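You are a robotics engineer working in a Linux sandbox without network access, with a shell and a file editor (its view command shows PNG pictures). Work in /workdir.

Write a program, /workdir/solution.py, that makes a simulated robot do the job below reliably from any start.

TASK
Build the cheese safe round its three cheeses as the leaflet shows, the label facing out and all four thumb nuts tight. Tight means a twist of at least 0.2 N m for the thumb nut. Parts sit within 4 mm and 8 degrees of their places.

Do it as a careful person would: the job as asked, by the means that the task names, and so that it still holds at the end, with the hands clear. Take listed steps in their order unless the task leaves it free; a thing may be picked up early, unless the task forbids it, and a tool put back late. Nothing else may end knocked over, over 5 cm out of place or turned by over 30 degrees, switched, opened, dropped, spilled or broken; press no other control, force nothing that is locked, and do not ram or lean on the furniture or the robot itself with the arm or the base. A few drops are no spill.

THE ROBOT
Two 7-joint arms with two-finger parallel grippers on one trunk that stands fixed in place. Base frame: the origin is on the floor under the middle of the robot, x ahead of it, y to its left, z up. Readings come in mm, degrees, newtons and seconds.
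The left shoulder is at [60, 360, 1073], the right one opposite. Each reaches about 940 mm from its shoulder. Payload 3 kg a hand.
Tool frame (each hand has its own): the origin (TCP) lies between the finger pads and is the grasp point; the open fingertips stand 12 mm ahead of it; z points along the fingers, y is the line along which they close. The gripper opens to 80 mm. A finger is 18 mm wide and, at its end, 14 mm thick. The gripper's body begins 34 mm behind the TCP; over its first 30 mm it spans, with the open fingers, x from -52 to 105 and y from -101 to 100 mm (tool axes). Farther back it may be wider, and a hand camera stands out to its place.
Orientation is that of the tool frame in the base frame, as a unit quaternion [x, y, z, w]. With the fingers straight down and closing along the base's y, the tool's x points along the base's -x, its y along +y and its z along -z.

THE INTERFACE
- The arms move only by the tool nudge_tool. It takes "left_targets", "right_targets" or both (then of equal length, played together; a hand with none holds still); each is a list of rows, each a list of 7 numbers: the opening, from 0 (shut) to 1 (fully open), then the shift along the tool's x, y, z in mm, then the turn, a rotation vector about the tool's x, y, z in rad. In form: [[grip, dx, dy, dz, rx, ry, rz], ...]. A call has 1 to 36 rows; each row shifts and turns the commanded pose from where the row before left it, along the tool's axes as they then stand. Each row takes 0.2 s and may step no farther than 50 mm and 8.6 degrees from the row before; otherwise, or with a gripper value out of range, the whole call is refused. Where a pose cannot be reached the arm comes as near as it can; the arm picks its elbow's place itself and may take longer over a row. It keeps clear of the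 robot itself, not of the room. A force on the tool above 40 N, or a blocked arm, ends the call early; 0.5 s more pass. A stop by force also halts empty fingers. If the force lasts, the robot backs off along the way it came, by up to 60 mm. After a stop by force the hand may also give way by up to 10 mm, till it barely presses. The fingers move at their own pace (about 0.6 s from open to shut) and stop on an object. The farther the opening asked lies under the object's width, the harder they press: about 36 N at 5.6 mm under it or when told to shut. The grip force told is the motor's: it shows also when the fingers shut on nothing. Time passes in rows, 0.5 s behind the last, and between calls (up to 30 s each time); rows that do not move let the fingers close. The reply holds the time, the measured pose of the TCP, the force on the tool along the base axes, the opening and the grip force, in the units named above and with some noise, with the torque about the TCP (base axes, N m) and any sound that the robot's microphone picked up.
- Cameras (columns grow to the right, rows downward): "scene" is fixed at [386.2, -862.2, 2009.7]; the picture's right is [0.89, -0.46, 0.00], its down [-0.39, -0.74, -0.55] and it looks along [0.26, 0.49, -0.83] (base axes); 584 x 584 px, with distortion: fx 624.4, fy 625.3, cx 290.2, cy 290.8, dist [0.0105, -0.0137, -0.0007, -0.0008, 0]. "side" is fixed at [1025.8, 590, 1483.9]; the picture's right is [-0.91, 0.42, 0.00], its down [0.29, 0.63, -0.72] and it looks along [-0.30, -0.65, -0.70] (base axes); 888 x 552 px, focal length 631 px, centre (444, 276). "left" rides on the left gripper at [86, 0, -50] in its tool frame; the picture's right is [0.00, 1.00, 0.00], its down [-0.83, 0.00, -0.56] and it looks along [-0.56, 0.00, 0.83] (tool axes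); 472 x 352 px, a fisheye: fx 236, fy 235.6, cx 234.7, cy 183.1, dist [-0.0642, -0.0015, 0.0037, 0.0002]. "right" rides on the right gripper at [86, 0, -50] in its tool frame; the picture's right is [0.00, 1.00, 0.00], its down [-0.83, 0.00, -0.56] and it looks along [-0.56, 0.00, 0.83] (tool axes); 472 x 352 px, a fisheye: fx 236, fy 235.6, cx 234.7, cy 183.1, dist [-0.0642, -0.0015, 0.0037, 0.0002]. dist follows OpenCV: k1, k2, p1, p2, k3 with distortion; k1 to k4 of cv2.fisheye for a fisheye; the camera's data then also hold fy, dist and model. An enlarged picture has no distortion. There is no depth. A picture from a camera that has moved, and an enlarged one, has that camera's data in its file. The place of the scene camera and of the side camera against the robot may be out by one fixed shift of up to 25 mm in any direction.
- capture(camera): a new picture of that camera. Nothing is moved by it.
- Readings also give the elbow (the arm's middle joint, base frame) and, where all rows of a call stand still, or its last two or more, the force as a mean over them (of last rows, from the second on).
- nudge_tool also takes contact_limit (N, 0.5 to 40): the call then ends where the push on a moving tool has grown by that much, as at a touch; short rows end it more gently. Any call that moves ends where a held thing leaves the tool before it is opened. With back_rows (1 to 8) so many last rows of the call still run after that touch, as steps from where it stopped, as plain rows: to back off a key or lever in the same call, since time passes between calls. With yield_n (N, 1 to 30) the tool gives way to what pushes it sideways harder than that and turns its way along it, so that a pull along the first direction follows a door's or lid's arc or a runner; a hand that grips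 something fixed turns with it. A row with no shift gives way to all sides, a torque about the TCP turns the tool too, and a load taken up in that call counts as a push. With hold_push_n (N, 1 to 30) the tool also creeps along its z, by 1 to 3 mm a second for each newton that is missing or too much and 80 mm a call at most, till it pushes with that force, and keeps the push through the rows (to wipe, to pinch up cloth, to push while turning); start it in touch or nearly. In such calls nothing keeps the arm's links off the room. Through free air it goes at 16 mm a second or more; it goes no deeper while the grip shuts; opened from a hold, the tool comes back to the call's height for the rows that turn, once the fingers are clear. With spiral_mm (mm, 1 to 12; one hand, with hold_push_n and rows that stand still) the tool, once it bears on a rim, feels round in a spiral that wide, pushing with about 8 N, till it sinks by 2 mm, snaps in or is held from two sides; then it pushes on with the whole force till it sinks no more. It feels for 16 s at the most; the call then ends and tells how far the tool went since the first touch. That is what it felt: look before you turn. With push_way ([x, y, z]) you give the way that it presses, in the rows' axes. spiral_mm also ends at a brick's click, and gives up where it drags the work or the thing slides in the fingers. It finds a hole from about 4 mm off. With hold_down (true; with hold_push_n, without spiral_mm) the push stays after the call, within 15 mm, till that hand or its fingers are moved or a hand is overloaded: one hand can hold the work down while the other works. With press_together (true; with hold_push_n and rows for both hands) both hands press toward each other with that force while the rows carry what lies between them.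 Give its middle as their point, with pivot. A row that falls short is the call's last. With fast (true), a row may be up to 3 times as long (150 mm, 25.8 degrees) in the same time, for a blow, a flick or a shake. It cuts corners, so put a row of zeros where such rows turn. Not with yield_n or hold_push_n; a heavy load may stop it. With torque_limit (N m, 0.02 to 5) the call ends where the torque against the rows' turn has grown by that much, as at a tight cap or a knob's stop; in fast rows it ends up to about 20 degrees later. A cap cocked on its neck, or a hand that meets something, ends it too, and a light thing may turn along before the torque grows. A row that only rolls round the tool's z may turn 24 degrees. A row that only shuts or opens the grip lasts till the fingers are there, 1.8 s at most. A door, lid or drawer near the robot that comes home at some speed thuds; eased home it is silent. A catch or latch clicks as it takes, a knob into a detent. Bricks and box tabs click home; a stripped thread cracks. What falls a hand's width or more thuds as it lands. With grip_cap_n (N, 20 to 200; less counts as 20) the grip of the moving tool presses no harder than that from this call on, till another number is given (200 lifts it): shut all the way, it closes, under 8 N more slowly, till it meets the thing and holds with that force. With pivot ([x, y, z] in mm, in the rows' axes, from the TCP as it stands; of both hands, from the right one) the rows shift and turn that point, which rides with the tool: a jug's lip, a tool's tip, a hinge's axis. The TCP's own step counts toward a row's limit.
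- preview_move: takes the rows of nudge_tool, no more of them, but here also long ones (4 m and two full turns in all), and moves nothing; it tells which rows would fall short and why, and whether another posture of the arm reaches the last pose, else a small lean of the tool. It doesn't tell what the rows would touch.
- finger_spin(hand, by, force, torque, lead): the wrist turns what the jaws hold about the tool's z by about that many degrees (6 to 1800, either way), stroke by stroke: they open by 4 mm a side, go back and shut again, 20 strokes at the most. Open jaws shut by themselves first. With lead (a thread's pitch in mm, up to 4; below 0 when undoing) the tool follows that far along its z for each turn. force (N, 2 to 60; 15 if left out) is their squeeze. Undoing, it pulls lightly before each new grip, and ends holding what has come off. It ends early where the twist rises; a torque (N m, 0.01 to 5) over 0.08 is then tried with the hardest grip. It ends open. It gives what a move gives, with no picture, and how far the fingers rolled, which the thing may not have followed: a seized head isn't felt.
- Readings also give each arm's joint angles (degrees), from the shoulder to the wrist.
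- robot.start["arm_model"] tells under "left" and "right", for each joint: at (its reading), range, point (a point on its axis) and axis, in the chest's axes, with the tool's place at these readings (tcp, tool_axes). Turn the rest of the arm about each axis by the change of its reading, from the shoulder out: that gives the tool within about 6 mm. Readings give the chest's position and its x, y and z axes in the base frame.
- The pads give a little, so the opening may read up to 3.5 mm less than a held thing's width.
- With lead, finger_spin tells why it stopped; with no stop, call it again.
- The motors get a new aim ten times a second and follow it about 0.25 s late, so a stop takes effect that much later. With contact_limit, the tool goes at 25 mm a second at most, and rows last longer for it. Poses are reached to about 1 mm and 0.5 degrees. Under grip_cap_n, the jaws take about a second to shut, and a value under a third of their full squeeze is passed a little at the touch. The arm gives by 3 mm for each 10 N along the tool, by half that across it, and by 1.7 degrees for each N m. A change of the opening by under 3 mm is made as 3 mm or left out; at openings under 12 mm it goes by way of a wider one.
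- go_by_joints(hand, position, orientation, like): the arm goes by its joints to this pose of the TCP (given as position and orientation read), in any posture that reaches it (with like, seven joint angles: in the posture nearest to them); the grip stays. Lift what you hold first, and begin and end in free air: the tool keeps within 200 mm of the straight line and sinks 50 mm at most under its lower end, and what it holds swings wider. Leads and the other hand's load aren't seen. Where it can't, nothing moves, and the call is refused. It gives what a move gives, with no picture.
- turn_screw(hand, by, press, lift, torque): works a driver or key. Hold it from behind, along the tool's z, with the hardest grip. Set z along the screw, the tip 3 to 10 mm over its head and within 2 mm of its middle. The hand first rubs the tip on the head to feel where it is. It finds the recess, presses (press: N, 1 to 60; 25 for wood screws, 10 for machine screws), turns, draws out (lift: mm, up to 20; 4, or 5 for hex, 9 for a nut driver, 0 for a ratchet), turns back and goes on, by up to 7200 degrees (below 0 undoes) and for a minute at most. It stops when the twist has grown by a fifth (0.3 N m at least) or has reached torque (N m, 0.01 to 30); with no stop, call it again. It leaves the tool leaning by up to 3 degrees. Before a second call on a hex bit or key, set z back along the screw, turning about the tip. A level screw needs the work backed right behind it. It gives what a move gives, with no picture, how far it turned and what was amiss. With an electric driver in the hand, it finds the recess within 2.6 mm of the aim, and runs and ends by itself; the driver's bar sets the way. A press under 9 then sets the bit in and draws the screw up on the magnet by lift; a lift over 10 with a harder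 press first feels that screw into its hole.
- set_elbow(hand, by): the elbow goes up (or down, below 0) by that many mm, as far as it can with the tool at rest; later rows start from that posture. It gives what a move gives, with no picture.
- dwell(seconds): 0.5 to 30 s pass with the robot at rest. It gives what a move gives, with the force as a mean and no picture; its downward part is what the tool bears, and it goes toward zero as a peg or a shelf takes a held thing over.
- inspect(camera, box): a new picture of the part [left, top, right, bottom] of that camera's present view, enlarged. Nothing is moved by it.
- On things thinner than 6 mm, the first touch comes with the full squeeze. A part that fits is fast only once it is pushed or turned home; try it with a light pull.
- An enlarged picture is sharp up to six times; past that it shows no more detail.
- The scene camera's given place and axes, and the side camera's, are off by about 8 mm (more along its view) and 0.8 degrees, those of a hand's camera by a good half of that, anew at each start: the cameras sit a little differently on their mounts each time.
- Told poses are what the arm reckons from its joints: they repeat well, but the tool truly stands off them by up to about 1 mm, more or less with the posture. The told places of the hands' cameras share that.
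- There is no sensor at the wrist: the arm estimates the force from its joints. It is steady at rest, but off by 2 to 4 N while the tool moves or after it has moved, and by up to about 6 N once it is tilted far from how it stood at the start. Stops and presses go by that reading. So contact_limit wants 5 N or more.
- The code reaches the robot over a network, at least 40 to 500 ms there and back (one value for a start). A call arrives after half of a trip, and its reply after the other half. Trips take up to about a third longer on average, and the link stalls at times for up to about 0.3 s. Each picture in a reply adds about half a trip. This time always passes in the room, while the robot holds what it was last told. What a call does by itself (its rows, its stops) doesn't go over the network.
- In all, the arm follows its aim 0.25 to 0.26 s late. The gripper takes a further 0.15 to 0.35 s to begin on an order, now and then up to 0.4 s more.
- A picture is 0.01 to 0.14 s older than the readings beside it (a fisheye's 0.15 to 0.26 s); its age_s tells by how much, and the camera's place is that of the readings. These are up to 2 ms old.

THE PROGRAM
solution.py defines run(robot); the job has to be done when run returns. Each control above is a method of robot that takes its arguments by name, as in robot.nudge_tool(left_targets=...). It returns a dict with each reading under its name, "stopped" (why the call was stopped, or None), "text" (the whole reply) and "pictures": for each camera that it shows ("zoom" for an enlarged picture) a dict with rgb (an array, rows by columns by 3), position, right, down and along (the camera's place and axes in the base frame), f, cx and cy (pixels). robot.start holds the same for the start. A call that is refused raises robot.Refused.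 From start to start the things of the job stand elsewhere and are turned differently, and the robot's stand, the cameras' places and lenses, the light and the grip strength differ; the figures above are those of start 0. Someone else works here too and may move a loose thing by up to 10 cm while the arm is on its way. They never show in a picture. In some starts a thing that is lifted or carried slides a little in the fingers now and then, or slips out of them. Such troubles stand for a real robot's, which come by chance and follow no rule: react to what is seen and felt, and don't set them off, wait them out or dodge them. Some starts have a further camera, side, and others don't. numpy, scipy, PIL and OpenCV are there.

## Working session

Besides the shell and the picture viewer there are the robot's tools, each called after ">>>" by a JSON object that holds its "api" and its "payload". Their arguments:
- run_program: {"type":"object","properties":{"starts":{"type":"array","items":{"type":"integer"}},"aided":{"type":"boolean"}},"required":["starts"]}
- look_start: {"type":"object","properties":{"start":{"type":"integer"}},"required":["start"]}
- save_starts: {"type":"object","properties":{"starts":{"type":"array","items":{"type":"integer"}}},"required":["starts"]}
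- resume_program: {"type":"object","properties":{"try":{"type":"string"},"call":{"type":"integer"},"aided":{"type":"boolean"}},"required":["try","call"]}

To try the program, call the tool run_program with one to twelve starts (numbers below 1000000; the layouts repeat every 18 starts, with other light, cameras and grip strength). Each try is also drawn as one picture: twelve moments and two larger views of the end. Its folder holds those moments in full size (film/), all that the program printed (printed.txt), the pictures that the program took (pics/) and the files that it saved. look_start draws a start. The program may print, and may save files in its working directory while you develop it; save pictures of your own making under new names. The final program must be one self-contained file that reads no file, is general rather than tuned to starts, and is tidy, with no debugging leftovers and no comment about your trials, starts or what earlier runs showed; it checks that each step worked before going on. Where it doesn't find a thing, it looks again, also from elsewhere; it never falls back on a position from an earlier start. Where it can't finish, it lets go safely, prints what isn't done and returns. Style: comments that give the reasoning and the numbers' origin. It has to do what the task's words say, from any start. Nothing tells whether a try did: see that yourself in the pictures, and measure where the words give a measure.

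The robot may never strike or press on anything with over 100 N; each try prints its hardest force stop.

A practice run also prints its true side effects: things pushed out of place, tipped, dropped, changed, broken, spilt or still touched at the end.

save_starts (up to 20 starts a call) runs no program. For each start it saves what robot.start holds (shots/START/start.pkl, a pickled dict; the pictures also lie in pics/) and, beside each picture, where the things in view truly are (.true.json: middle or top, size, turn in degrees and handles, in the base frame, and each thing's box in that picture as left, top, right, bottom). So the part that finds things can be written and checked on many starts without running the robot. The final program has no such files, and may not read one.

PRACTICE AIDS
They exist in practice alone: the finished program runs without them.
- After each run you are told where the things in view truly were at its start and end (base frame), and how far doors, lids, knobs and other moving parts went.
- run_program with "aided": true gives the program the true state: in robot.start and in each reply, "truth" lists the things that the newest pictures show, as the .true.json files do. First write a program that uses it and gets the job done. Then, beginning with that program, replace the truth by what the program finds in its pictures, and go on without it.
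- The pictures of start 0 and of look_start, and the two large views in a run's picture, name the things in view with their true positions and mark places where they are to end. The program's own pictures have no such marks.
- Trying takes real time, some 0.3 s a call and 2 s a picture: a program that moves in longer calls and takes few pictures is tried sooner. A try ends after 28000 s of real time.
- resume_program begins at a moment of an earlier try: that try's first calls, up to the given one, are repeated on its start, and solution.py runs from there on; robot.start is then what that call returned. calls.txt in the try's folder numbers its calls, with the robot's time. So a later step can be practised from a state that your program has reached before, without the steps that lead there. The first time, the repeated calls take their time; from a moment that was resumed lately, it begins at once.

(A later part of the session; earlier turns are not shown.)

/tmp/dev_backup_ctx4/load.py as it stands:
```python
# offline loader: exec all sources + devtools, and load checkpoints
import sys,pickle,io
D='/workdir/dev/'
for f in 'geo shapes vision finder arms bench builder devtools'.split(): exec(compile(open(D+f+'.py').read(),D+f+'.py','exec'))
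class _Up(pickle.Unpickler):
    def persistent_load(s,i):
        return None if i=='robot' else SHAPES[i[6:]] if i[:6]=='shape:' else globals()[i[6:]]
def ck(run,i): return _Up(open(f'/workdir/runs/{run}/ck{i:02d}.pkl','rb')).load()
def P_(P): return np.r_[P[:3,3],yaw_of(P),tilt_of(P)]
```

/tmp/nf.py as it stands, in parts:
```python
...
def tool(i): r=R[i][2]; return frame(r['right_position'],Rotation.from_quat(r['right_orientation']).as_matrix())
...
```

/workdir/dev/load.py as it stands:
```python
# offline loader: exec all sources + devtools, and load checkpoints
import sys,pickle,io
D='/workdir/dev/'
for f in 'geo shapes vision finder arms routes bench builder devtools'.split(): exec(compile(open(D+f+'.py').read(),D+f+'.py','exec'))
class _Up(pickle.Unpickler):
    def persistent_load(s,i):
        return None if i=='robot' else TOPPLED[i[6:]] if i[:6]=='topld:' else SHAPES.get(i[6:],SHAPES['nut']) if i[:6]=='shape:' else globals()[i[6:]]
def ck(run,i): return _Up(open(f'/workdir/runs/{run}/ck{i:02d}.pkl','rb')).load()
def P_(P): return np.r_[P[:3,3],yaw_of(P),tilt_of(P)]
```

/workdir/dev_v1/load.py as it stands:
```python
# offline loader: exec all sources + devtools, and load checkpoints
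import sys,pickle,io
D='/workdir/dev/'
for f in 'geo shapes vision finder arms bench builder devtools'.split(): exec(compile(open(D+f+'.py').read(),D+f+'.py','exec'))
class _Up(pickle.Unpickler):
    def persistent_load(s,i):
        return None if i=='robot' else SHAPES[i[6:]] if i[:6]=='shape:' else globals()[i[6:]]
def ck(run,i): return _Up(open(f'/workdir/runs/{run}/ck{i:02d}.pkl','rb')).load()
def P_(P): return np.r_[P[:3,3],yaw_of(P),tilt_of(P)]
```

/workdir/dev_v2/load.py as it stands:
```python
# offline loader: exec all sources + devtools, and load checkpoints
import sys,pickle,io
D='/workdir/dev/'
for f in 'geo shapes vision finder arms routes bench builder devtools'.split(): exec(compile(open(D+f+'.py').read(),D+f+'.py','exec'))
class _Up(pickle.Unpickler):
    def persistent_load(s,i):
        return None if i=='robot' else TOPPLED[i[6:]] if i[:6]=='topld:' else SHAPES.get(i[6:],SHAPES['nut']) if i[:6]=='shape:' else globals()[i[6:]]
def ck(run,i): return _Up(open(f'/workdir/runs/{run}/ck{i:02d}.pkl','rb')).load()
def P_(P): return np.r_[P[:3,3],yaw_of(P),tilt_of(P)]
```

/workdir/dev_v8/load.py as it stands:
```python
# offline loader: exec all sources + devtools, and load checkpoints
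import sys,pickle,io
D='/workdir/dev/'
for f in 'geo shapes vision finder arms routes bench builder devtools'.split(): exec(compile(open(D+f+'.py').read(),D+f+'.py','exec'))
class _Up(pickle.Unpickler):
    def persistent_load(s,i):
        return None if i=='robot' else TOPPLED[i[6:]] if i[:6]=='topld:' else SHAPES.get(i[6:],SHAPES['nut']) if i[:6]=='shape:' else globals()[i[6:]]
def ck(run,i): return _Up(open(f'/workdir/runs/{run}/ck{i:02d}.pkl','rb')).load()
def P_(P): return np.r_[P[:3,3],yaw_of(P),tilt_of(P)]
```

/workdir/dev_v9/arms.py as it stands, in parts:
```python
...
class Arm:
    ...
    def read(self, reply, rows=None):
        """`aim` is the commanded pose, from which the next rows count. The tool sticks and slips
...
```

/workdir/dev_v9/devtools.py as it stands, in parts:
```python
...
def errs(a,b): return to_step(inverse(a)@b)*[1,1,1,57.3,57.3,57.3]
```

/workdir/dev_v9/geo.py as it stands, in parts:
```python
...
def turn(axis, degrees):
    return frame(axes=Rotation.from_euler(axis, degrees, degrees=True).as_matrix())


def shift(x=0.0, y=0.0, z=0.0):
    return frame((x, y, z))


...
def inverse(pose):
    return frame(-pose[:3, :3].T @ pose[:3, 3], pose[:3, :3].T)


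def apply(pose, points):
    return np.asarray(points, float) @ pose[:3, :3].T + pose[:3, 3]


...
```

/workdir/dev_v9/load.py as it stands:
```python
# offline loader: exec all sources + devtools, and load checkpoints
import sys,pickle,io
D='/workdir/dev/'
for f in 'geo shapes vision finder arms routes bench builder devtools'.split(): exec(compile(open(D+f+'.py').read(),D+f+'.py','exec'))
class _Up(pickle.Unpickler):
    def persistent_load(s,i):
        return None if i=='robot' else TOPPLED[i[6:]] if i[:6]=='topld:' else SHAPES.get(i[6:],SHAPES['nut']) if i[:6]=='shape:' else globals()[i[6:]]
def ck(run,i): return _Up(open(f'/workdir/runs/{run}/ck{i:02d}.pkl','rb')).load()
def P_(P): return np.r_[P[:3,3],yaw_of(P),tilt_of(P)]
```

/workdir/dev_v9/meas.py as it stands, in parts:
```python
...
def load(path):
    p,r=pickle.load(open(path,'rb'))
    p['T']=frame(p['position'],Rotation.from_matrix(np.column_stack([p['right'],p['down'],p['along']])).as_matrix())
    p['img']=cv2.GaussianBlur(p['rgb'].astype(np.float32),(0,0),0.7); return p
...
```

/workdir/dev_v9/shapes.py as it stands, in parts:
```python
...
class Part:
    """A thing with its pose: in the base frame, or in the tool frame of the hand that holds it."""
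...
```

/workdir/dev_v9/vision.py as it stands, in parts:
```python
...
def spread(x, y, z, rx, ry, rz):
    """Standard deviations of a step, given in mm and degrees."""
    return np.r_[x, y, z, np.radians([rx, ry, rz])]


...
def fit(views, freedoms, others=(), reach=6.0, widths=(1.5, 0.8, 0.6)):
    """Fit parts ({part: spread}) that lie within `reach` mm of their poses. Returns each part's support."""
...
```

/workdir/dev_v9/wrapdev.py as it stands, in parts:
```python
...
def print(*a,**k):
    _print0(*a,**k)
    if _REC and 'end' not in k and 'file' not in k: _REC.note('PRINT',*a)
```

View /tmp/a.png

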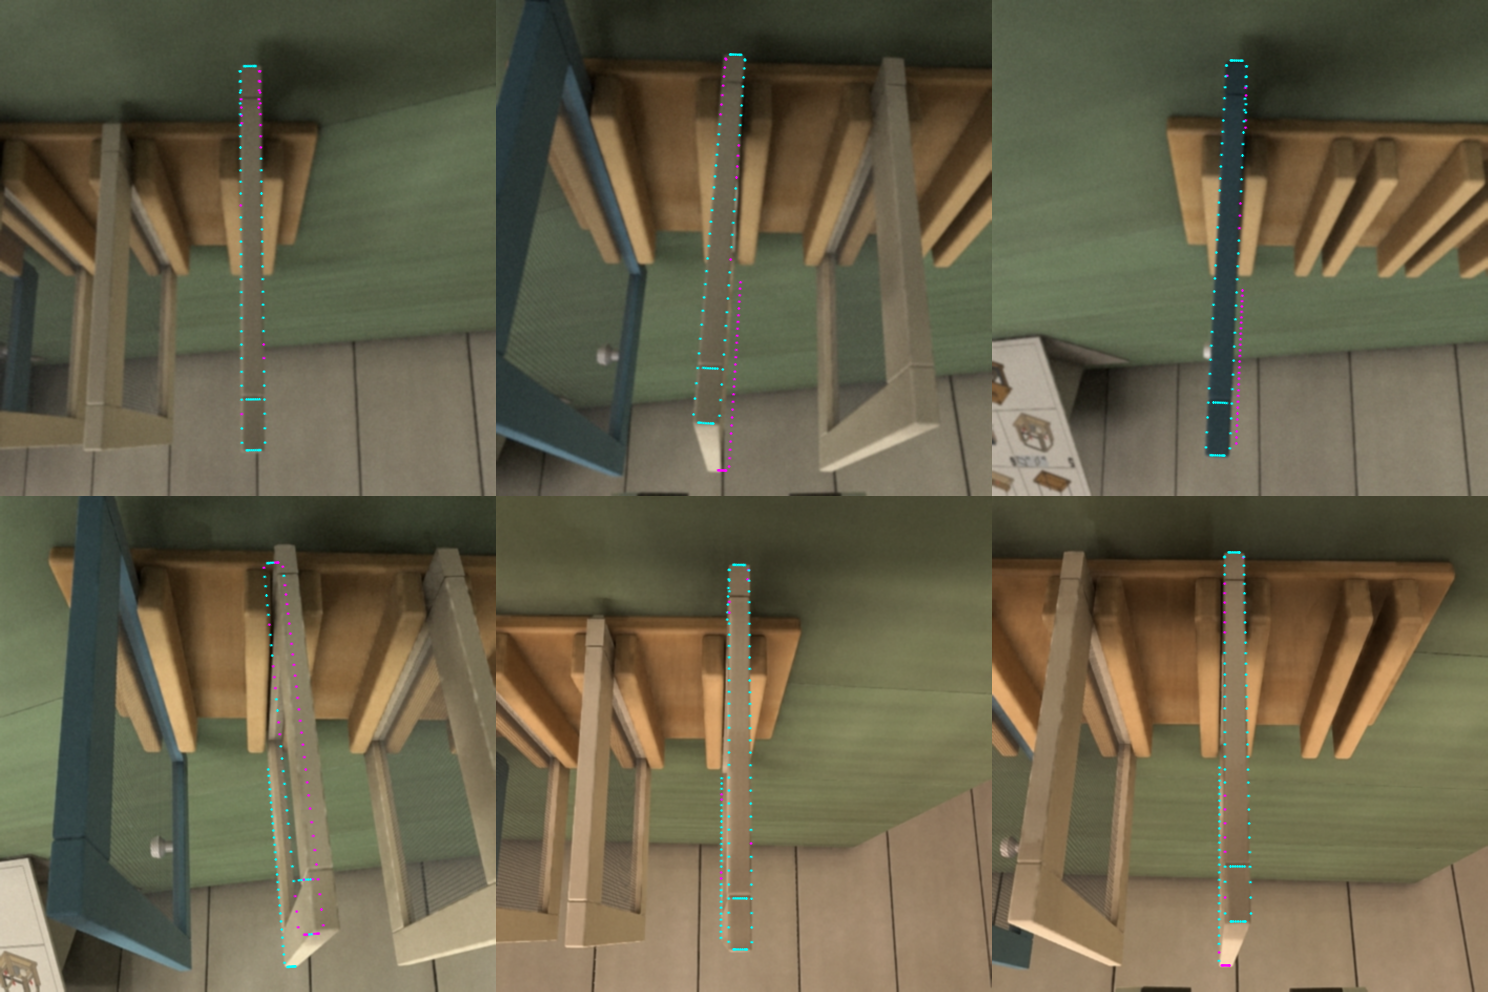

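```bash
cd /workdir; cat > /tmp/p7.py <<'E'
exec(open('/workdir/dev/load.py').read())
def mk(cls,d):
    o=cls.__new__(cls); o.__dict__.update(d); return o
def multi(v,p,parts,sig,enough):
    last,best,most=p.pose,p.pose,0
    for aside,lean in product((0,-6,6,-12,12),(0,-3.5,3.5)):
        p.pose=last@shift(y=aside)@turn('x',lean)
        s=fit([v],{p:sig},parts,4)[p]
        if s>most+0.02: best,most=p.pose,s
        if most>enough: break
    p.pose=best; return most
rng=np.random.default_rng(1)
D=[(run,n,i,parts,mk(View,dict(v,camera=mk(Camera,v['camera'])))) for run,n,i,parts,v in pickle.load(open('/tmp/stand.pkl','rb'))]
for name,sig in (('rz.3',spread(10,4,0.3,3,0.1,0.3)),('rz.1',spread(10,4,0.3,3,0.1,0.1))):
  S=[];E=[];t=time.time()
  for run,n,i,parts,v in D:
    parts=[Part(*q) for q in parts]; p=parts[i]; p0=p.pose
    end=np.sign(apply(inverse(p0),v.tool[:3,3])[0]); c=(end*p.shape.high[0],0,123)
    s=multi(v,p,parts,sig,0.8); ref=apply(inverse(p0)@p.pose,c)-c; S.append(s)
    if s<0.7 or run[-2:] in('91','92'): print(run,n,p.kind[:5],'%.2f'%s,errs(p0,p.pose),'corner',ref)
    p1=p.pose
    if run[-2:] in('91','92'): continue
    p.pose=p0@shift(y=rng.uniform(-12,12))@turn('x',rng.uniform(-4,4))
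    s2=multi(v,p,parts,sig,0.8); e=apply(inverse(p0)@p.pose,c)-c-ref; E.append(np.r_[np.abs(e),np.abs(errs(p1,p.pose)[3]),s2])
  print(name,np.percentile(S,[0,5,25,50]),time.time()-t); print(np.percentile(E,[0,5,50,95,100],axis=0))
E
python3 /tmp/p7.py
```

```text
024_start86 251 long  0.68 [ 4.47 -0.23 -0.13  0.53 -0.03  0.04] corner [ 4.42 -1.43 -0.18]
024_start86 292 short 0.69 [ 2.73 -2.32  0.29  0.14  0.03 -0.04] corner [ 2.79 -2.58  0.32]
024_start91 257 long  0.74 [-5.29 -0.35 -0.44  0.11  0.07  0.02] corner [-5.13 -0.56 -0.55]
024_start91 296 short 0.64 [ 3.32  1.72  0.2  -3.19  0.01  0.01] corner [3.34 8.56 0.  ]
024_start91 579 short 0.61 [ 3.41  2.1   0.55 -2.03 -0.07  0.02] corner [3.25 6.47 0.56]
024_start91 676 label 0.71 [-2.04  1.47  0.13 -2.35 -0.02 -0.01] corner [-2.08  6.49  0.06]
024_start92 291 long  0.82 [-4.83 -0.43  0.09  0.4  -0.02  0.01] corner [-4.87 -1.27  0.12]
024_start92 529 short 0.79 [-0.3  -9.73 -0.37  3.85  0.07  0.32] corner [ -0.14 -17.65  -0.71]
rz.3 [0.61 0.72 0.82 0.85] 20.760120153427124
[[0.   0.   0.   0.   0.68]
 [0.   0.   0.   0.   0.77]
 [0.12 0.01 0.07 0.01 0.84]
 [6.81 0.43 0.68 0.36 0.91]
 [8.18 0.96 1.07 0.56 0.98]]
024_start86 251 long  0.68 [ 4.47 -0.29 -0.13  0.52 -0.03  0.  ] corner [ 4.42 -1.42 -0.18]
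024_start86 292 short 0.69 [ 2.73 -2.28  0.29  0.15  0.03 -0.01] corner [ 2.79 -2.58  0.33]
024_start91 257 long  0.75 [-5.29 -0.32 -0.44  0.12  0.07  0.  ] corner [-5.13 -0.56 -0.55]
024_start91 296 short 0.64 [ 3.32  1.74  0.2  -3.18  0.    0.  ] corner [3.33 8.56 0.  ]
024_start91 579 short 0.62 [ 3.39  2.12  0.56 -2.03 -0.07 -0.  ] corner [3.23 6.48 0.56]
024_start91 676 label 0.71 [-2.04  1.47  0.13 -2.35 -0.02 -0.01] corner [-2.09  6.49  0.06]
024_start92 291 long  0.82 [-4.83 -0.42  0.09  0.4  -0.02  0.  ] corner [-4.87 -1.27  0.12]
024_start92 529 short 0.74 [-0.34 -9.83 -0.39  3.76  0.06  0.13] corner [ -0.19 -17.76  -0.72]
rz.1 [0.62 0.72 0.81 0.84] 22.53926181793213
[[0.   0.   0.   0.   0.63]
 [0.01 0.   0.   0.   0.73]
 [0.16 0.02 0.07 0.02 0.84]
 [6.83 0.24 0.68 0.23 0.91]
 [9.65 0.47 0.91 0.45 0.98]]
```

```bash
cd /workdir; cat dev/routes.py; cat dev/fake.py; cat dev/fakeall.sh dev/fsum.sh
```

```text
# ----------------------------------------------------------------------------
# Routes for sliding and for carrying
# ----------------------------------------------------------------------------

ROOM = ((0, -1100), (1200, 900))    # more than the arms can reach
HEADROOM = 20       # under a carried load, which can slide down by about 12 mm before it leaves the fingers


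def hand_and_load(opening, held=None):
    return np.vstack([hand_skin(opening)] + ([apply(held.pose, held.shape.skin)] if held else []))


def clearance(tool, opening, cloud, held=None):
    """How near the hand, and what it holds, come to the cloud's points (up to 25 mm)."""
    least = nearest_box(apply(inverse(tool), cloud), hand_boxes(opening), 25.0)
    if held:
        least = nearest_box(apply(inverse(tool @ held.pose), cloud), held.shape.bulk, least)
    return least


def table_clearance(tool, opening, held=None):
    return nearest_box(apply(tool, hand_and_load(opening, held)), TABLE_BLOCK, 25.0)


def forearm_room(arm, places, fingers, cloud):
    """How far the forearm stays, seen from above, from whatever is high enough to meet it."""
    points = arm.forearm(places, fingers)
    tall = cloud[cloud[:, 2] > points[..., 2].min() - 50]
    return room_map(tall, ROOM)(points).min(0) - 55 if len(tall) else np.full(places.shape[:-1], np.inf)


def is_clear(arm, poses, cloud):
    """Empty fingers take up to a second to reach a new opening, so at first their present one counts too."""
    route = arm.route(poses, 12)
    if not arm.held and any(clearance(pose, arm.width, cloud) < 6 for pose in route[:15]):
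        return False
    return all(clearance(pose, arm.span, cloud, arm.held) > 12 and table_clearance(pose, arm.span, arm.held) > 4
               and forearm_room(arm, pose[:3, 3], pose[:3, 2], cloud) > 0 for pose in route)


def room_map(things, area):
    """A function that tells how far points are, seen from above, from the things and from the area's border."""
    low, high = np.array(area)
    free = np.pad(np.ones((high - low) // 2, np.uint8), 1)

    def cells(points):
        index = ((points[..., :2] - low) / 2 + 1).astype(int).clip(0, np.array(free.shape) - 1)
        return index[..., 0], index[..., 1]

    free[cells(things)] = 0
    distances = 2 * cv2.distanceTransform(free, cv2.DIST_L2, 5)
    return lambda points: distances[cells(points)]


def ticks_through(place, low, high):
    """Lattice lines 10 mm apart, in x and in y, that cover an area and cross at the place; and its index among them."""
    before = np.maximum(np.ceil((place[:2] - low) / 10), 0).astype(int)
    return [np.arange(p - 10 * n, max(p, end) + 10, 10) for p, n, end in zip(place, before, high)], tuple(before)


def cheapest_route(where, toll, first, goal_cost):
    """Search a lattice of three dimensions, in which a step costs its length by `where` times
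    the toll. Returns `where` along the way from the node `first` to the best goal, or None."""
    number = np.arange(toll.size).reshape(toll.shape)
    nodes, links = np.argwhere(np.isfinite(toll)), []
    for move in lattice((-1, -1, -1), (1, 1, 1), 1)[:13].astype(int):   # the other 13 are their opposites
        inner = nodes[((nodes + move >= 0) & (nodes + move < toll.shape)).all(1)]
        a, b = tuple(inner.T), tuple((inner + move).T)
        cost = np.linalg.norm(where[a] - where[b], axis=1) * (toll[a] + toll[b]) / 2
        links.append(np.column_stack([number[a], number[b], cost])[np.isfinite(cost)])
    links = np.vstack(links)
    graph = coo_matrix((links[:, 2], links[:, :2].T.astype(int)), shape=(toll.size,) * 2)
    cost, before = dijkstra(graph, directed=False, indices=number[first], return_predecessors=True)
    cost += goal_cost.ravel()
    route = [cost.argmin()]
    while before[route[-1]] >= 0:
        route.append(before[route[-1]])
    return where.reshape(toll.size, -1)[route[::-1]] if np.isfinite(cost.min()) else None


def slide_planner(part, cloud, overhang, turns, goal_cost):
    """A function that, given an arm and its grip on a flat part, returns the part's moves on the cheapest way to a good
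    goal, each counted from where it is now; or None. goal_cost takes a function that carries a point of the part to all
    poses of the lattice, and their yaws. The part may jut out over the table's front edge. A degree counts as 2 mm."""
    start, half = part.footprint()
    (xs, ys), first = ticks_through(part.middle, np.add(TABLE_AREA[0], 40), TABLE_AREA[1])
    first += (np.abs(turns).argmin(),)
    x, y, yaws = np.meshgrid(xs, ys, yaw_of(start) + turns, indexing="ij")
    cos, sin = np.cos(np.radians(yaws)), np.sin(np.radians(yaws))

    def carried(point):
        u, v, w = apply(inverse(start) @ part.pose, point)
        return np.stack([x + cos * u - sin * v, y + sin * u + cos * v, np.full(x.shape, TABLE + w)], -1)

    def room_for(points, pose, above, area):
        room = room_map(cloud[cloud[:, 2] > above], area)
        return np.min([room(carried(point)) for point in apply(pose, points)], 0)

    outline = np.vstack([along_edges(rectangle(*half, 0), 12)[0], lattice((*-half, 0), (*half, 0), 300)])
    own_room = room_for(outline, inverse(part.pose) @ start, 0, np.subtract(TABLE_AREA, [(overhang, 0), (0, 0)]))
    # It may have come to rest against something, so for its first 30 mm it may brush along that.
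    leaving = np.hypot(x - start[0, 3], y - start[1, 3]) + 2 * np.abs(turns) < 31
    own_room, goal_costs = np.where(leaving, own_room.clip(3.1), own_room), goal_cost(carried, yaws)

    def plan(arm, grip):
        tool, span = part.pose @ grip.pose, grip.opening / 2 + 14
        fingers = lattice((-9, -span, 0), (9, span, 0), 200)
        body = np.vstack([lattice((-35, -104, -34), (35, 104, -34), 35), lattice((-52, 0, -40), (110, 0, -40), 27),
                          lattice((0, -104, -150), (0, 104, -150), 35)])
        places = carried(grip.pose[:3, 3])
        pointing = carried(apply(grip.pose, UP)) - places
        room = np.min([own_room, room_for(fingers, grip.pose, tool[2, 3] - 15, TABLE_AREA),
                       room_for(body, grip.pose, apply(tool, body)[:, 2].min() - 6, ROOM) - 14], 0)
        if tool[2, 2] > -0.99:      # upright fingers keep the forearm over the rods
            room = np.minimum(room, forearm_room(arm, places, pointing, cloud))
        twist = arm.easy_yaw(tool[:3, 3]) + arm.twist(tool) + turns - arm.easy_yaw(places)
        in_reach = (arm.spare_reach(places, pointing) > 6) & (arm.bend(places, pointing) > 0) & (np.abs(twist) < 145)
        toll = np.where(in_reach & (room > 3), 1 + 150 / room.clip(3) ** 2, np.inf)
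        toll[first] = 1
        route = cheapest_route(np.stack([x, y, 2 * yaws], -1), toll, first, np.where(room > 6, goal_costs, np.inf))
        return None if route is None else [placed(*node[:2], TABLE, node[2] / 2) @ inverse(start) for node in route]

    return plan


def least_heights(body, xs, ys, stages, cloud):
    """How high the TCP has to be at each place and in each stage of its turn for the body's
    points to pass 4 mm over the table, and well over or 15 mm beside all that stands on it."""
    low = np.array([xs[0], ys[0]]) - 350
    grid = np.stack(np.meshgrid(np.arange(low[0], xs[-1] + 350, 5), np.arange(low[1], ys[-1] + 350, 5),
                                indexing="ij"), -1)
    skyline = (TABLE + 4) * ((grid > TABLE_BLOCK[0, 0, :2]) & (grid < TABLE_BLOCK[0, 1, :2])).all(-1)
    cells = np.rint((cloud[:, :2] - low) / 5).astype(int).clip(0, np.array(skyline.shape) - 1)
    np.maximum.at(skyline, tuple(cells.T), cloud[:, 2] + HEADROOM)
    skyline = cv2.dilate(skyline, cv2.getStructuringElement(cv2.MORPH_ELLIPSE, (7, 7)))
    width = skyline.shape[1]
    nodes = (70 + 2 * np.arange(len(xs)))[:, None, None] * width + (70 + 2 * np.arange(len(ys)))[:, None]
    heights = []
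    for angles in stages:
        points = apply(tool_pose(0, 0, 0, *angles), body)
        points = points[np.argsort(points[:, 2])]
        offsets, lowest = np.unique(np.rint(points[:, :2] / 5).astype(int) @ (width, 1), return_index=True)
        heights.append((skyline.ravel()[nodes + offsets] - points[lowest, 2]).max(-1))
    return np.stack(heights, -1)


def carry_route(arm, goal, cloud):
    """Poses that keep the load low, over bare table and away from its edge, so that a slip does least harm."""
    part, start, end = arm.held, arm.stance(arm.aim), arm.stance(goal)
    stages = np.linspace(start[3:], end[3:], int(np.linalg.norm(end[3:] - start[3:]) / 7.9) + 2)
    (xs, ys), first = ticks_through(start, np.minimum(start, end)[:2] - 120, np.maximum(start, end)[:2] + 120)
    floor = min(start[2], end[2])
    x, y, stage = np.meshgrid(xs, ys, np.arange(len(stages)), indexing="ij")
    z = np.maximum(least_heights(hand_and_load(arm.span, part), xs, ys, stages, cloud), floor)
    places, tools = np.stack([x, y, z], -1), [tool_pose(0, 0, 0, *angles) for angles in stages]
    load = places + [apply(tool @ part.pose, part.shape.middle) for tool in tools]
    spare = np.stack([arm.spare_reach(places[:, :, i], tool[:3, 2]) for i, tool in enumerate(tools)], -1)
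    # A falling part can hit what is within its own size. It rolls by 100 mm or so: from 110 to 190 mm
    # inside the edge, it stays both on the table and within reach.
    size = np.linalg.norm(part.shape.high)
    toll = (1 + (z - floor) / 20 + 3 * (1 - room_map(cloud, ROOM)(load) / size).clip(0)
            + (np.abs(load[..., 0] - TABLE_AREA[0][0] - 150) - 40).clip(0) / 20
            + 30 * ((spare < 8) | (np.abs(stages[:, 0] - arm.easy_yaw(places)) > 150)))
    goal_cost = np.full(toll.shape, np.inf)
    goal_cost[np.abs(xs - end[0]).argmin(), np.abs(ys - end[1]).argmin(), -1] = 0
    route = cheapest_route(np.concatenate([places, 8.0 * stage[..., None]], -1), toll, (*first, 0), goal_cost)
    route[-1, :2] = end[:2]
    # It rises early: dropped right beside an obstacle, a tall part would topple onto it.
    way = np.r_[0, np.linalg.norm(np.diff(route[:, :2], axis=0), axis=1).cumsum()]
    ahead = way - way[:, None]
    route[:, 2] = np.where((ahead > -21) & (ahead < 21 + 0.6 * part.shape.high[2]), route[:, 2], 0).max(1)
    route[[0, -1], 2] = np.maximum(route[[0, -1], 2], (start[2], end[2]))
    return [tool_pose(*node[:3], *stages[round(node[3] / 8)]) for node in [*route[:-1:2], route[-1]]] + [goal]
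#!/usr/bin/env python3
"""Kinematic smoke test of solution.py (dev build): blank pictures, fits pretend to succeed."""
import sys,os,pickle,copy,json,glob,time
import numpy as np
from scipy.spatial.transform import Rotation as R
S=int(sys.argv[1]); os.makedirs('/tmp/fake_start%d'%S,exist_ok=True); os.chdir('/tmp/fake_start%d'%S); S%=18
G={'__name__':'sol'}; 
import types; M=types.ModuleType('sol'); sys.modules['sol']=M; G=M.__dict__
exec(compile(open('/workdir/solution.py').read(),'solution.py','exec'),G)
exec(open('/workdir/dev/devtools.py').read(),G)
globals().update({k:v for k,v in G.items() if k not in('print','__name__')})
exec(open('/workdir/dev/ik.py').read())
class Fake:
    class Refused(Exception): pass
    def __init__(s):
        s.start=pickle.load(open(f'/workdir/shots/{S}/start.pkl','rb')); s.t=0
        s.P={h:frame(s.start[h+'_position'],R.from_quat(s.start[h+'_orientation']).as_matrix()) for h in('left','right')}
        s.mount={h:inverse(s.P[h])@told_pose(s.start['pictures'][h]) for h in s.P}
        s.w={h:80. for h in s.P}; s.g={h:0 for h in s.P}; s.n=0; s.pics=0
        s.ik={h:IK(s.start['arm_model'][h]) for h in s.P}; s.q={h:s.ik[h].solve(np.radians(s.start[h+'_joint angles']),s.P[h])[0] for h in s.P}
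    def rep(s,**k):
        r=dict(clock=s.t,stopped=None,text='',pictures={},truth=[dict(name=n,centre=[740,-100,750],yaw=s.n*40,foot_top_z=[740,760]) for n in ('thumb nut','grooved post','goat cheese','ashed cheese','washed cheese','short gauze panel','labelled gauze panel')])
        for h,P in s.P.items():
            r.update({h+'_position':list(P[:3,3]),h+'_orientation':list(R.from_matrix(P[:3,:3]).as_quat()),h+'_gripper_width':s.w[h],h+'_grip_force':s.g[h],h+'_contact_force':[0,0,0],h+'_moment':[0,0,.01*s.g[h]],h+'_joint angles':list(np.degrees(s.q[h]))})
        r.update(k); return r
    def nudge_tool(s,left_targets=None,right_targets=None,**o):
        for h,rows in(('left',left_targets),('right',right_targets)):
            if not rows: continue
            assert 1<=len(rows)<=36
            for r in rows:
                assert 0<=r[0]<=1 and np.linalg.norm(r[1:4])<=50 and np.degrees(np.linalg.norm(r[4:]))<=(24 if not any(r[1:6]) else 8.6),r
                s.P[h]=s.P[h]@from_step(np.array(r[1:]))
                if any(r[1:]):
                    s.q[h],e=s.ik[h].solve(s.q[h],s.P[h]); q=np.degrees(s.q[h]); JS.append((h,*q)); (h=='left' and B[0].left.held) and J6.setdefault(id(B[0].left.held),[]).append(q)
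                    if (e>2e-3 or q[5]<6) and s.n!=WARN[0]: WARN[0]=s.n; print('  !! joints',h,'miss' if e>2e-3 else 'wrist',q.round().astype(int).tolist(),getattr(B[0],h).stance(s.P[h]).round().astype(int).tolist(),getattr(getattr(B[0],h).held,'kind',''))
                if watch(h,s.P[h],r,o): s.w[h]=0; s.g[h]=0; return s.rep(stopped='the held thing left the tool')
            w=80*rows[-1][0]; s.w[h]=w; s.g[h]=0
            if WIDTH[h] is not None:
                if w<WIDTH[h]: s.w[h]=WIDTH[h]; s.g[h]=30
                elif 'nut' not in str(getattr(B[0],h).grip and getattr(B[0],h).grip.width==25 and 'nut'): WIDTH[h]=None
            a=getattr(B[0],h)
            if a.spare_reach(s.P[h][:3,3],s.P[h][:3,2])<0: print('  !! out of reach',h,a.stance(s.P[h]))
        s.t+=.2*len(left_targets or right_targets)+.8; s.n+=1
        return s.rep()
    def pic(s,h):
        p=dict(s.start['pictures'][h]); E=s.P[h]@s.mount[h]
        p.update(position=E[:3,3],right=E[:3,0],down=E[:3,1],along=E[:3,2]); s.t+=.5; s.pics+=1
        return p
    def capture(s,camera): return s.rep(pictures={camera:s.pic(camera)})
    def inspect(s,camera,box): return s.rep(pictures={'zoom':s.pic(camera)})
    def go_by_joints(s,hand,position,orientation,like): s.P[hand]=frame(position,R.from_quat(orientation).as_matrix()); s.q[hand]=s.ik[hand].solve(np.radians(like),s.P[hand],it=99)[0]; return s.rep()
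    def preview_move(s,left_targets=None,right_targets=None):
        h='left' if left_targets else 'right'; P,q=s.P[h],s.q[h]; rows=left_targets or right_targets; assert 1<=len(rows)<=36
        for r in rows:
            for k in range(3):
                q,e=s.ik[h].solve(q,P@from_step(np.array(r[1:])*(k+1)/3))
            P=P@from_step(np.array(r[1:]))
            if e>2e-3: print('  !! preview short',h); return {h+' hand would fall short':'x','pictures':{}}
        return {'pictures':{}}
    def dwell(s,seconds): s.t+=seconds; return s.rep()
    def finger_spin(s,hand,by,**k):
        s.P[hand]=s.P[hand]@shift(z=k.get('lead',0)*by/360); s.t+=30; return s.rep(**{'fingers rolled':100})
DROPS=[]; JS=[]; J6={}; WARN=[0]; STAT={}; RNG=np.random.default_rng(int(sys.argv[1])); A=dict(a.split('=') for a in sys.argv if '=' in a); FELL=set()
def fake_search(s,part):
    others=[p for p in s.in_room() if p is not part]; k=part.kind
    if part in FELL:
        FELL.discard(part)
        for i in range(500):
            shape=TOPPLED.get(k,SHAPES[k]); att=turn('x',RNG.choice([90,-90]) if k in TOPPLED else RNG.choice([180,90]) if k=='nut' else 103 if k=='ashed cheese' else RNG.choice([180,90]) if 'cheese' in k else 0)
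            yaw=yaw_of(part.pose)+RNG.normal()*15 if k in PANELS else RNG.uniform(0,360)
            off=(turn('z',yaw)@att)[:2,2]*62+RNG.normal(size=2)*(20+i) if k in PANELS else RNG.normal(size=2)*(40+i)
            g=Part(k,placed(*(part.middle[:2]+off),TABLE,yaw)@shape.resting(att),shape=shape)
            if g.middle[0]>590 and clearance(shift(0,0,3000),0,s.cloud([part]))>0 and nearest_box(apply(inverse(g.pose),s.cloud([part])),np.array([[g.shape.low,g.shape.high]]),9)>3: break
        part.pose,part.shape=g.pose,shape
    elif k=='base' or part.seat is not None: pass
    elif k in('roof','base','rack'): part.pose=placed(*part.place[:2],ground_at(part.middle,others),yaw_of(part.pose))
    elif k not in PANELS:
        t=tilt_of(part.pose); up=part.pose[:3,2]
        if t<(11 if k=='post' else 45): part.shape=SHAPES[k]; att=np.eye(4)
        else: att=turn('z',np.degrees(np.arctan2(up[1],up[0])))@turn('y',90 if t<112 or k=='post' else 180)
        part.pose=shift(*part.middle[:2],ground_at(part.middle,others))@part.shape.resting(att)
    else: part.pose=shift(z=TABLE+3-part.middle[2])@part.pose
    print('\n  search',k,part.middle.round(),'yaw %.0f tilt %.0f'%(yaw_of(part.pose),tilt_of(part.pose)),'t',round(s.robot._r.t))
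Bench.search=fake_search
def watch(h,P,r,o):
    b=B[0]; a=getattr(b,h)
    if not b.parts or np.linalg.norm(r[1:4])<6 or o: return
    if a.held and a.held.kind.split()[-1] in A.get('drop','').split(',') and WIDTH[h] and DROPS.count(a.held)<int(A.get('n',1)) and RNG.random()<float(A.get('p',.02)):
        DROPS.append(a.held)
        WIDTH[h]=None; FELL.add(a.held); return True
    if a.held:
        low=apply(P@a.held.pose,a.held.shape.hull)[:,2].min()-TABLE; t=STAT.setdefault(a.held.kind.split()[-1],np.zeros(3)); t+=np.linalg.norm(r[1:4])*np.array([1,low>40,low>100])
    if 'clear' in sys.argv and not(a.squeeze>2 and not a.held):
        c=clearance(P,a.width,b.cloud(),a.held); t=table_clearance(P,a.width,a.held)
        if min(c,t)<2.5: print('  !! close',h,a.held and a.held.kind,round(c,1),round(t,1),a.stance(P).round(),min(b.in_room(),key=lambda p:clearance(P,a.width,apply(p.pose,p.shape.skin),a.held)).kind)
    if a.spare_reach(P[:3,3],P[:3,2])<2 or abs(a.twist(P))>152: print('  !! reach/twist',h,a.stance(P).round(),a.twist(P))
WIDTH={'left':None,'right':None}; B=[None]
_c0=Bench.close_on
def close_on(s,arm,part,grip): WIDTH[arm.name]=grip.width; return _c0(s,arm,part,grip)
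Bench.close_on=close_on
f0=G['fit']
def fit_(views,freedoms,*a,**k):
    b={p:p.pose for p in freedoms}
    if 'real' in sys.argv: f0(views,freedoms,*a,**k)
    for p in b: p.pose=b[p]
    return {p:1. for p in b}
EndFace.measured_pose=lambda s:s.pose; EndFace.moved_since=lambda s,e:0; G['label_side']=lambda v,p:-1
G['fit']=fit_; G['fit_held']=lambda *a:1.
def survey(s):
    B[0]=s; s.parts=[p for p in truth_parts(S) if p.kind in SHAPES]
    for p in s.parts:
        if p.kind in('base','roof','rack') : p.pose=nearest_turn(p.pose,-90,180)
        if 'cheese' in p.kind: goat=p; p.pose=placed(*p.place,-90)
    nuts=s.all_of('nut')
    while len(s.all_of('nut'))<4:
        q=np.r_[RNG.uniform((630,-20),(730,80)),TABLE]
        if np.linalg.norm((s.cloud()-q)[:,:2],axis=1).min()>RNG.uniform(25,50): s.parts.append(Part('nut',shift(*q)))
    ch=s.all_of(*CHEESES); d=ch[0].place-ch[1].place
    s.parts.append(Part('slate',placed(*np.mean([c.place[:2] for c in ch],0),TABLE,np.degrees(np.arctan2(d[1],d[0])))))
    s.parts+=[Part('stand',p.pose@shift(z=-8)) for p in s.all_of(*PANELS)]
    for k in A.get('move','').split(','):
        for p in s.all_of(k)[:2]:
            P0=p.pose
            for i in range(300):
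                a=RNG.normal()*.6; p.pose=shift(*(100-i/4)*np.array([np.cos(a),np.sin(a)]))@P0
                if apply(p.pose,p.shape.hull)[:,0].max()<1000 and nearest_box(apply(inverse(p.pose),s.cloud([p])),np.array([[p.shape.low,p.shape.high]]),39)>20: break
            else: p.pose=P0
            print('  search moved',k,p.place.round())
    for a in s.arms: a.camera.table_tone=np.array([0,0,5.])
Builder.survey=survey
_pl0=Rig.play
def _pl(s,rows,**o):
    r=_pl0(s,rows,**o)
    if r and 'injected' in r:
        for a in rows:
            if a.held: FELL.add(a.held); WIDTH[a.name]=None
    return r
Rig.play=_pl
_sd0=Bench.stand_down
def _sd(s):
    with open('end.pkl','wb') as f: G['_Pk'](f).dump(s)
    _sd0(s)
Bench.stand_down=_sd
r=Fake(); t=time.time(); G['run'](r); print('\nsim',r.t,'moves',r.n,'pics',r.pics,'cpu',time.time()-t)
for h in('left','right'):
    J_=np.array([j[1:] for j in JS if j[0]==h]); print('RANGE',h,J_.min(0).round().astype(int).tolist(),J_.max(0).round().astype(int).tolist())
print({k:v.round().tolist() for k,v in STAT.items()})
print(''.join(l.split('PRINT')[0][-700:] for l in open('log.txt').read().split('EXC')[1:]))

print('J6',[(int(np.array(v)[:,5].min()),int(np.abs(np.array(v)[:,4]).max()),int(np.array(v)[:,3].max())) for v in J6.values()])
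print('loose nuts',[p.place.round().tolist() for p in B[0].loose('nut')], 'base',B[0].base.place.round())
#!/bin/bash
# fakeall.sh offset args...
o=$1; shift; cd /workdir/dev
for s in 0 1 2 3 4 5 6 7 8; do python3 fake.py $((s+o)) "$@" > /tmp/f$s.txt 2>&1; done & for s in 9 10 11 12 13 14 15 16 17; do python3 fake.py $((s+o)) "$@" > /tmp/f$s.txt 2>&1; done; wait
for s in $(seq 0 17); do echo "== $s" $(grep -oE "FAILED.{0,90}|sim [0-9]*|cpu [0-9]*" /tmp/f$s.txt | head -3) "|" $(grep -E "^  search" /tmp/f$s.txt | sed -E 's/  search //; s/panel//; s/ t [0-9]+//; s/\. / /g; s/ +/ /g' | head -${1:-5} | tr '\n' ';'); grep -oE "!! .*|Starting.*" /tmp/f$s.txt | grep -v "None.*base\|left the tool\|right roof 25" | sed 's/Starting the step again//' | cut -c1-100| head -${2:-3}; done
```

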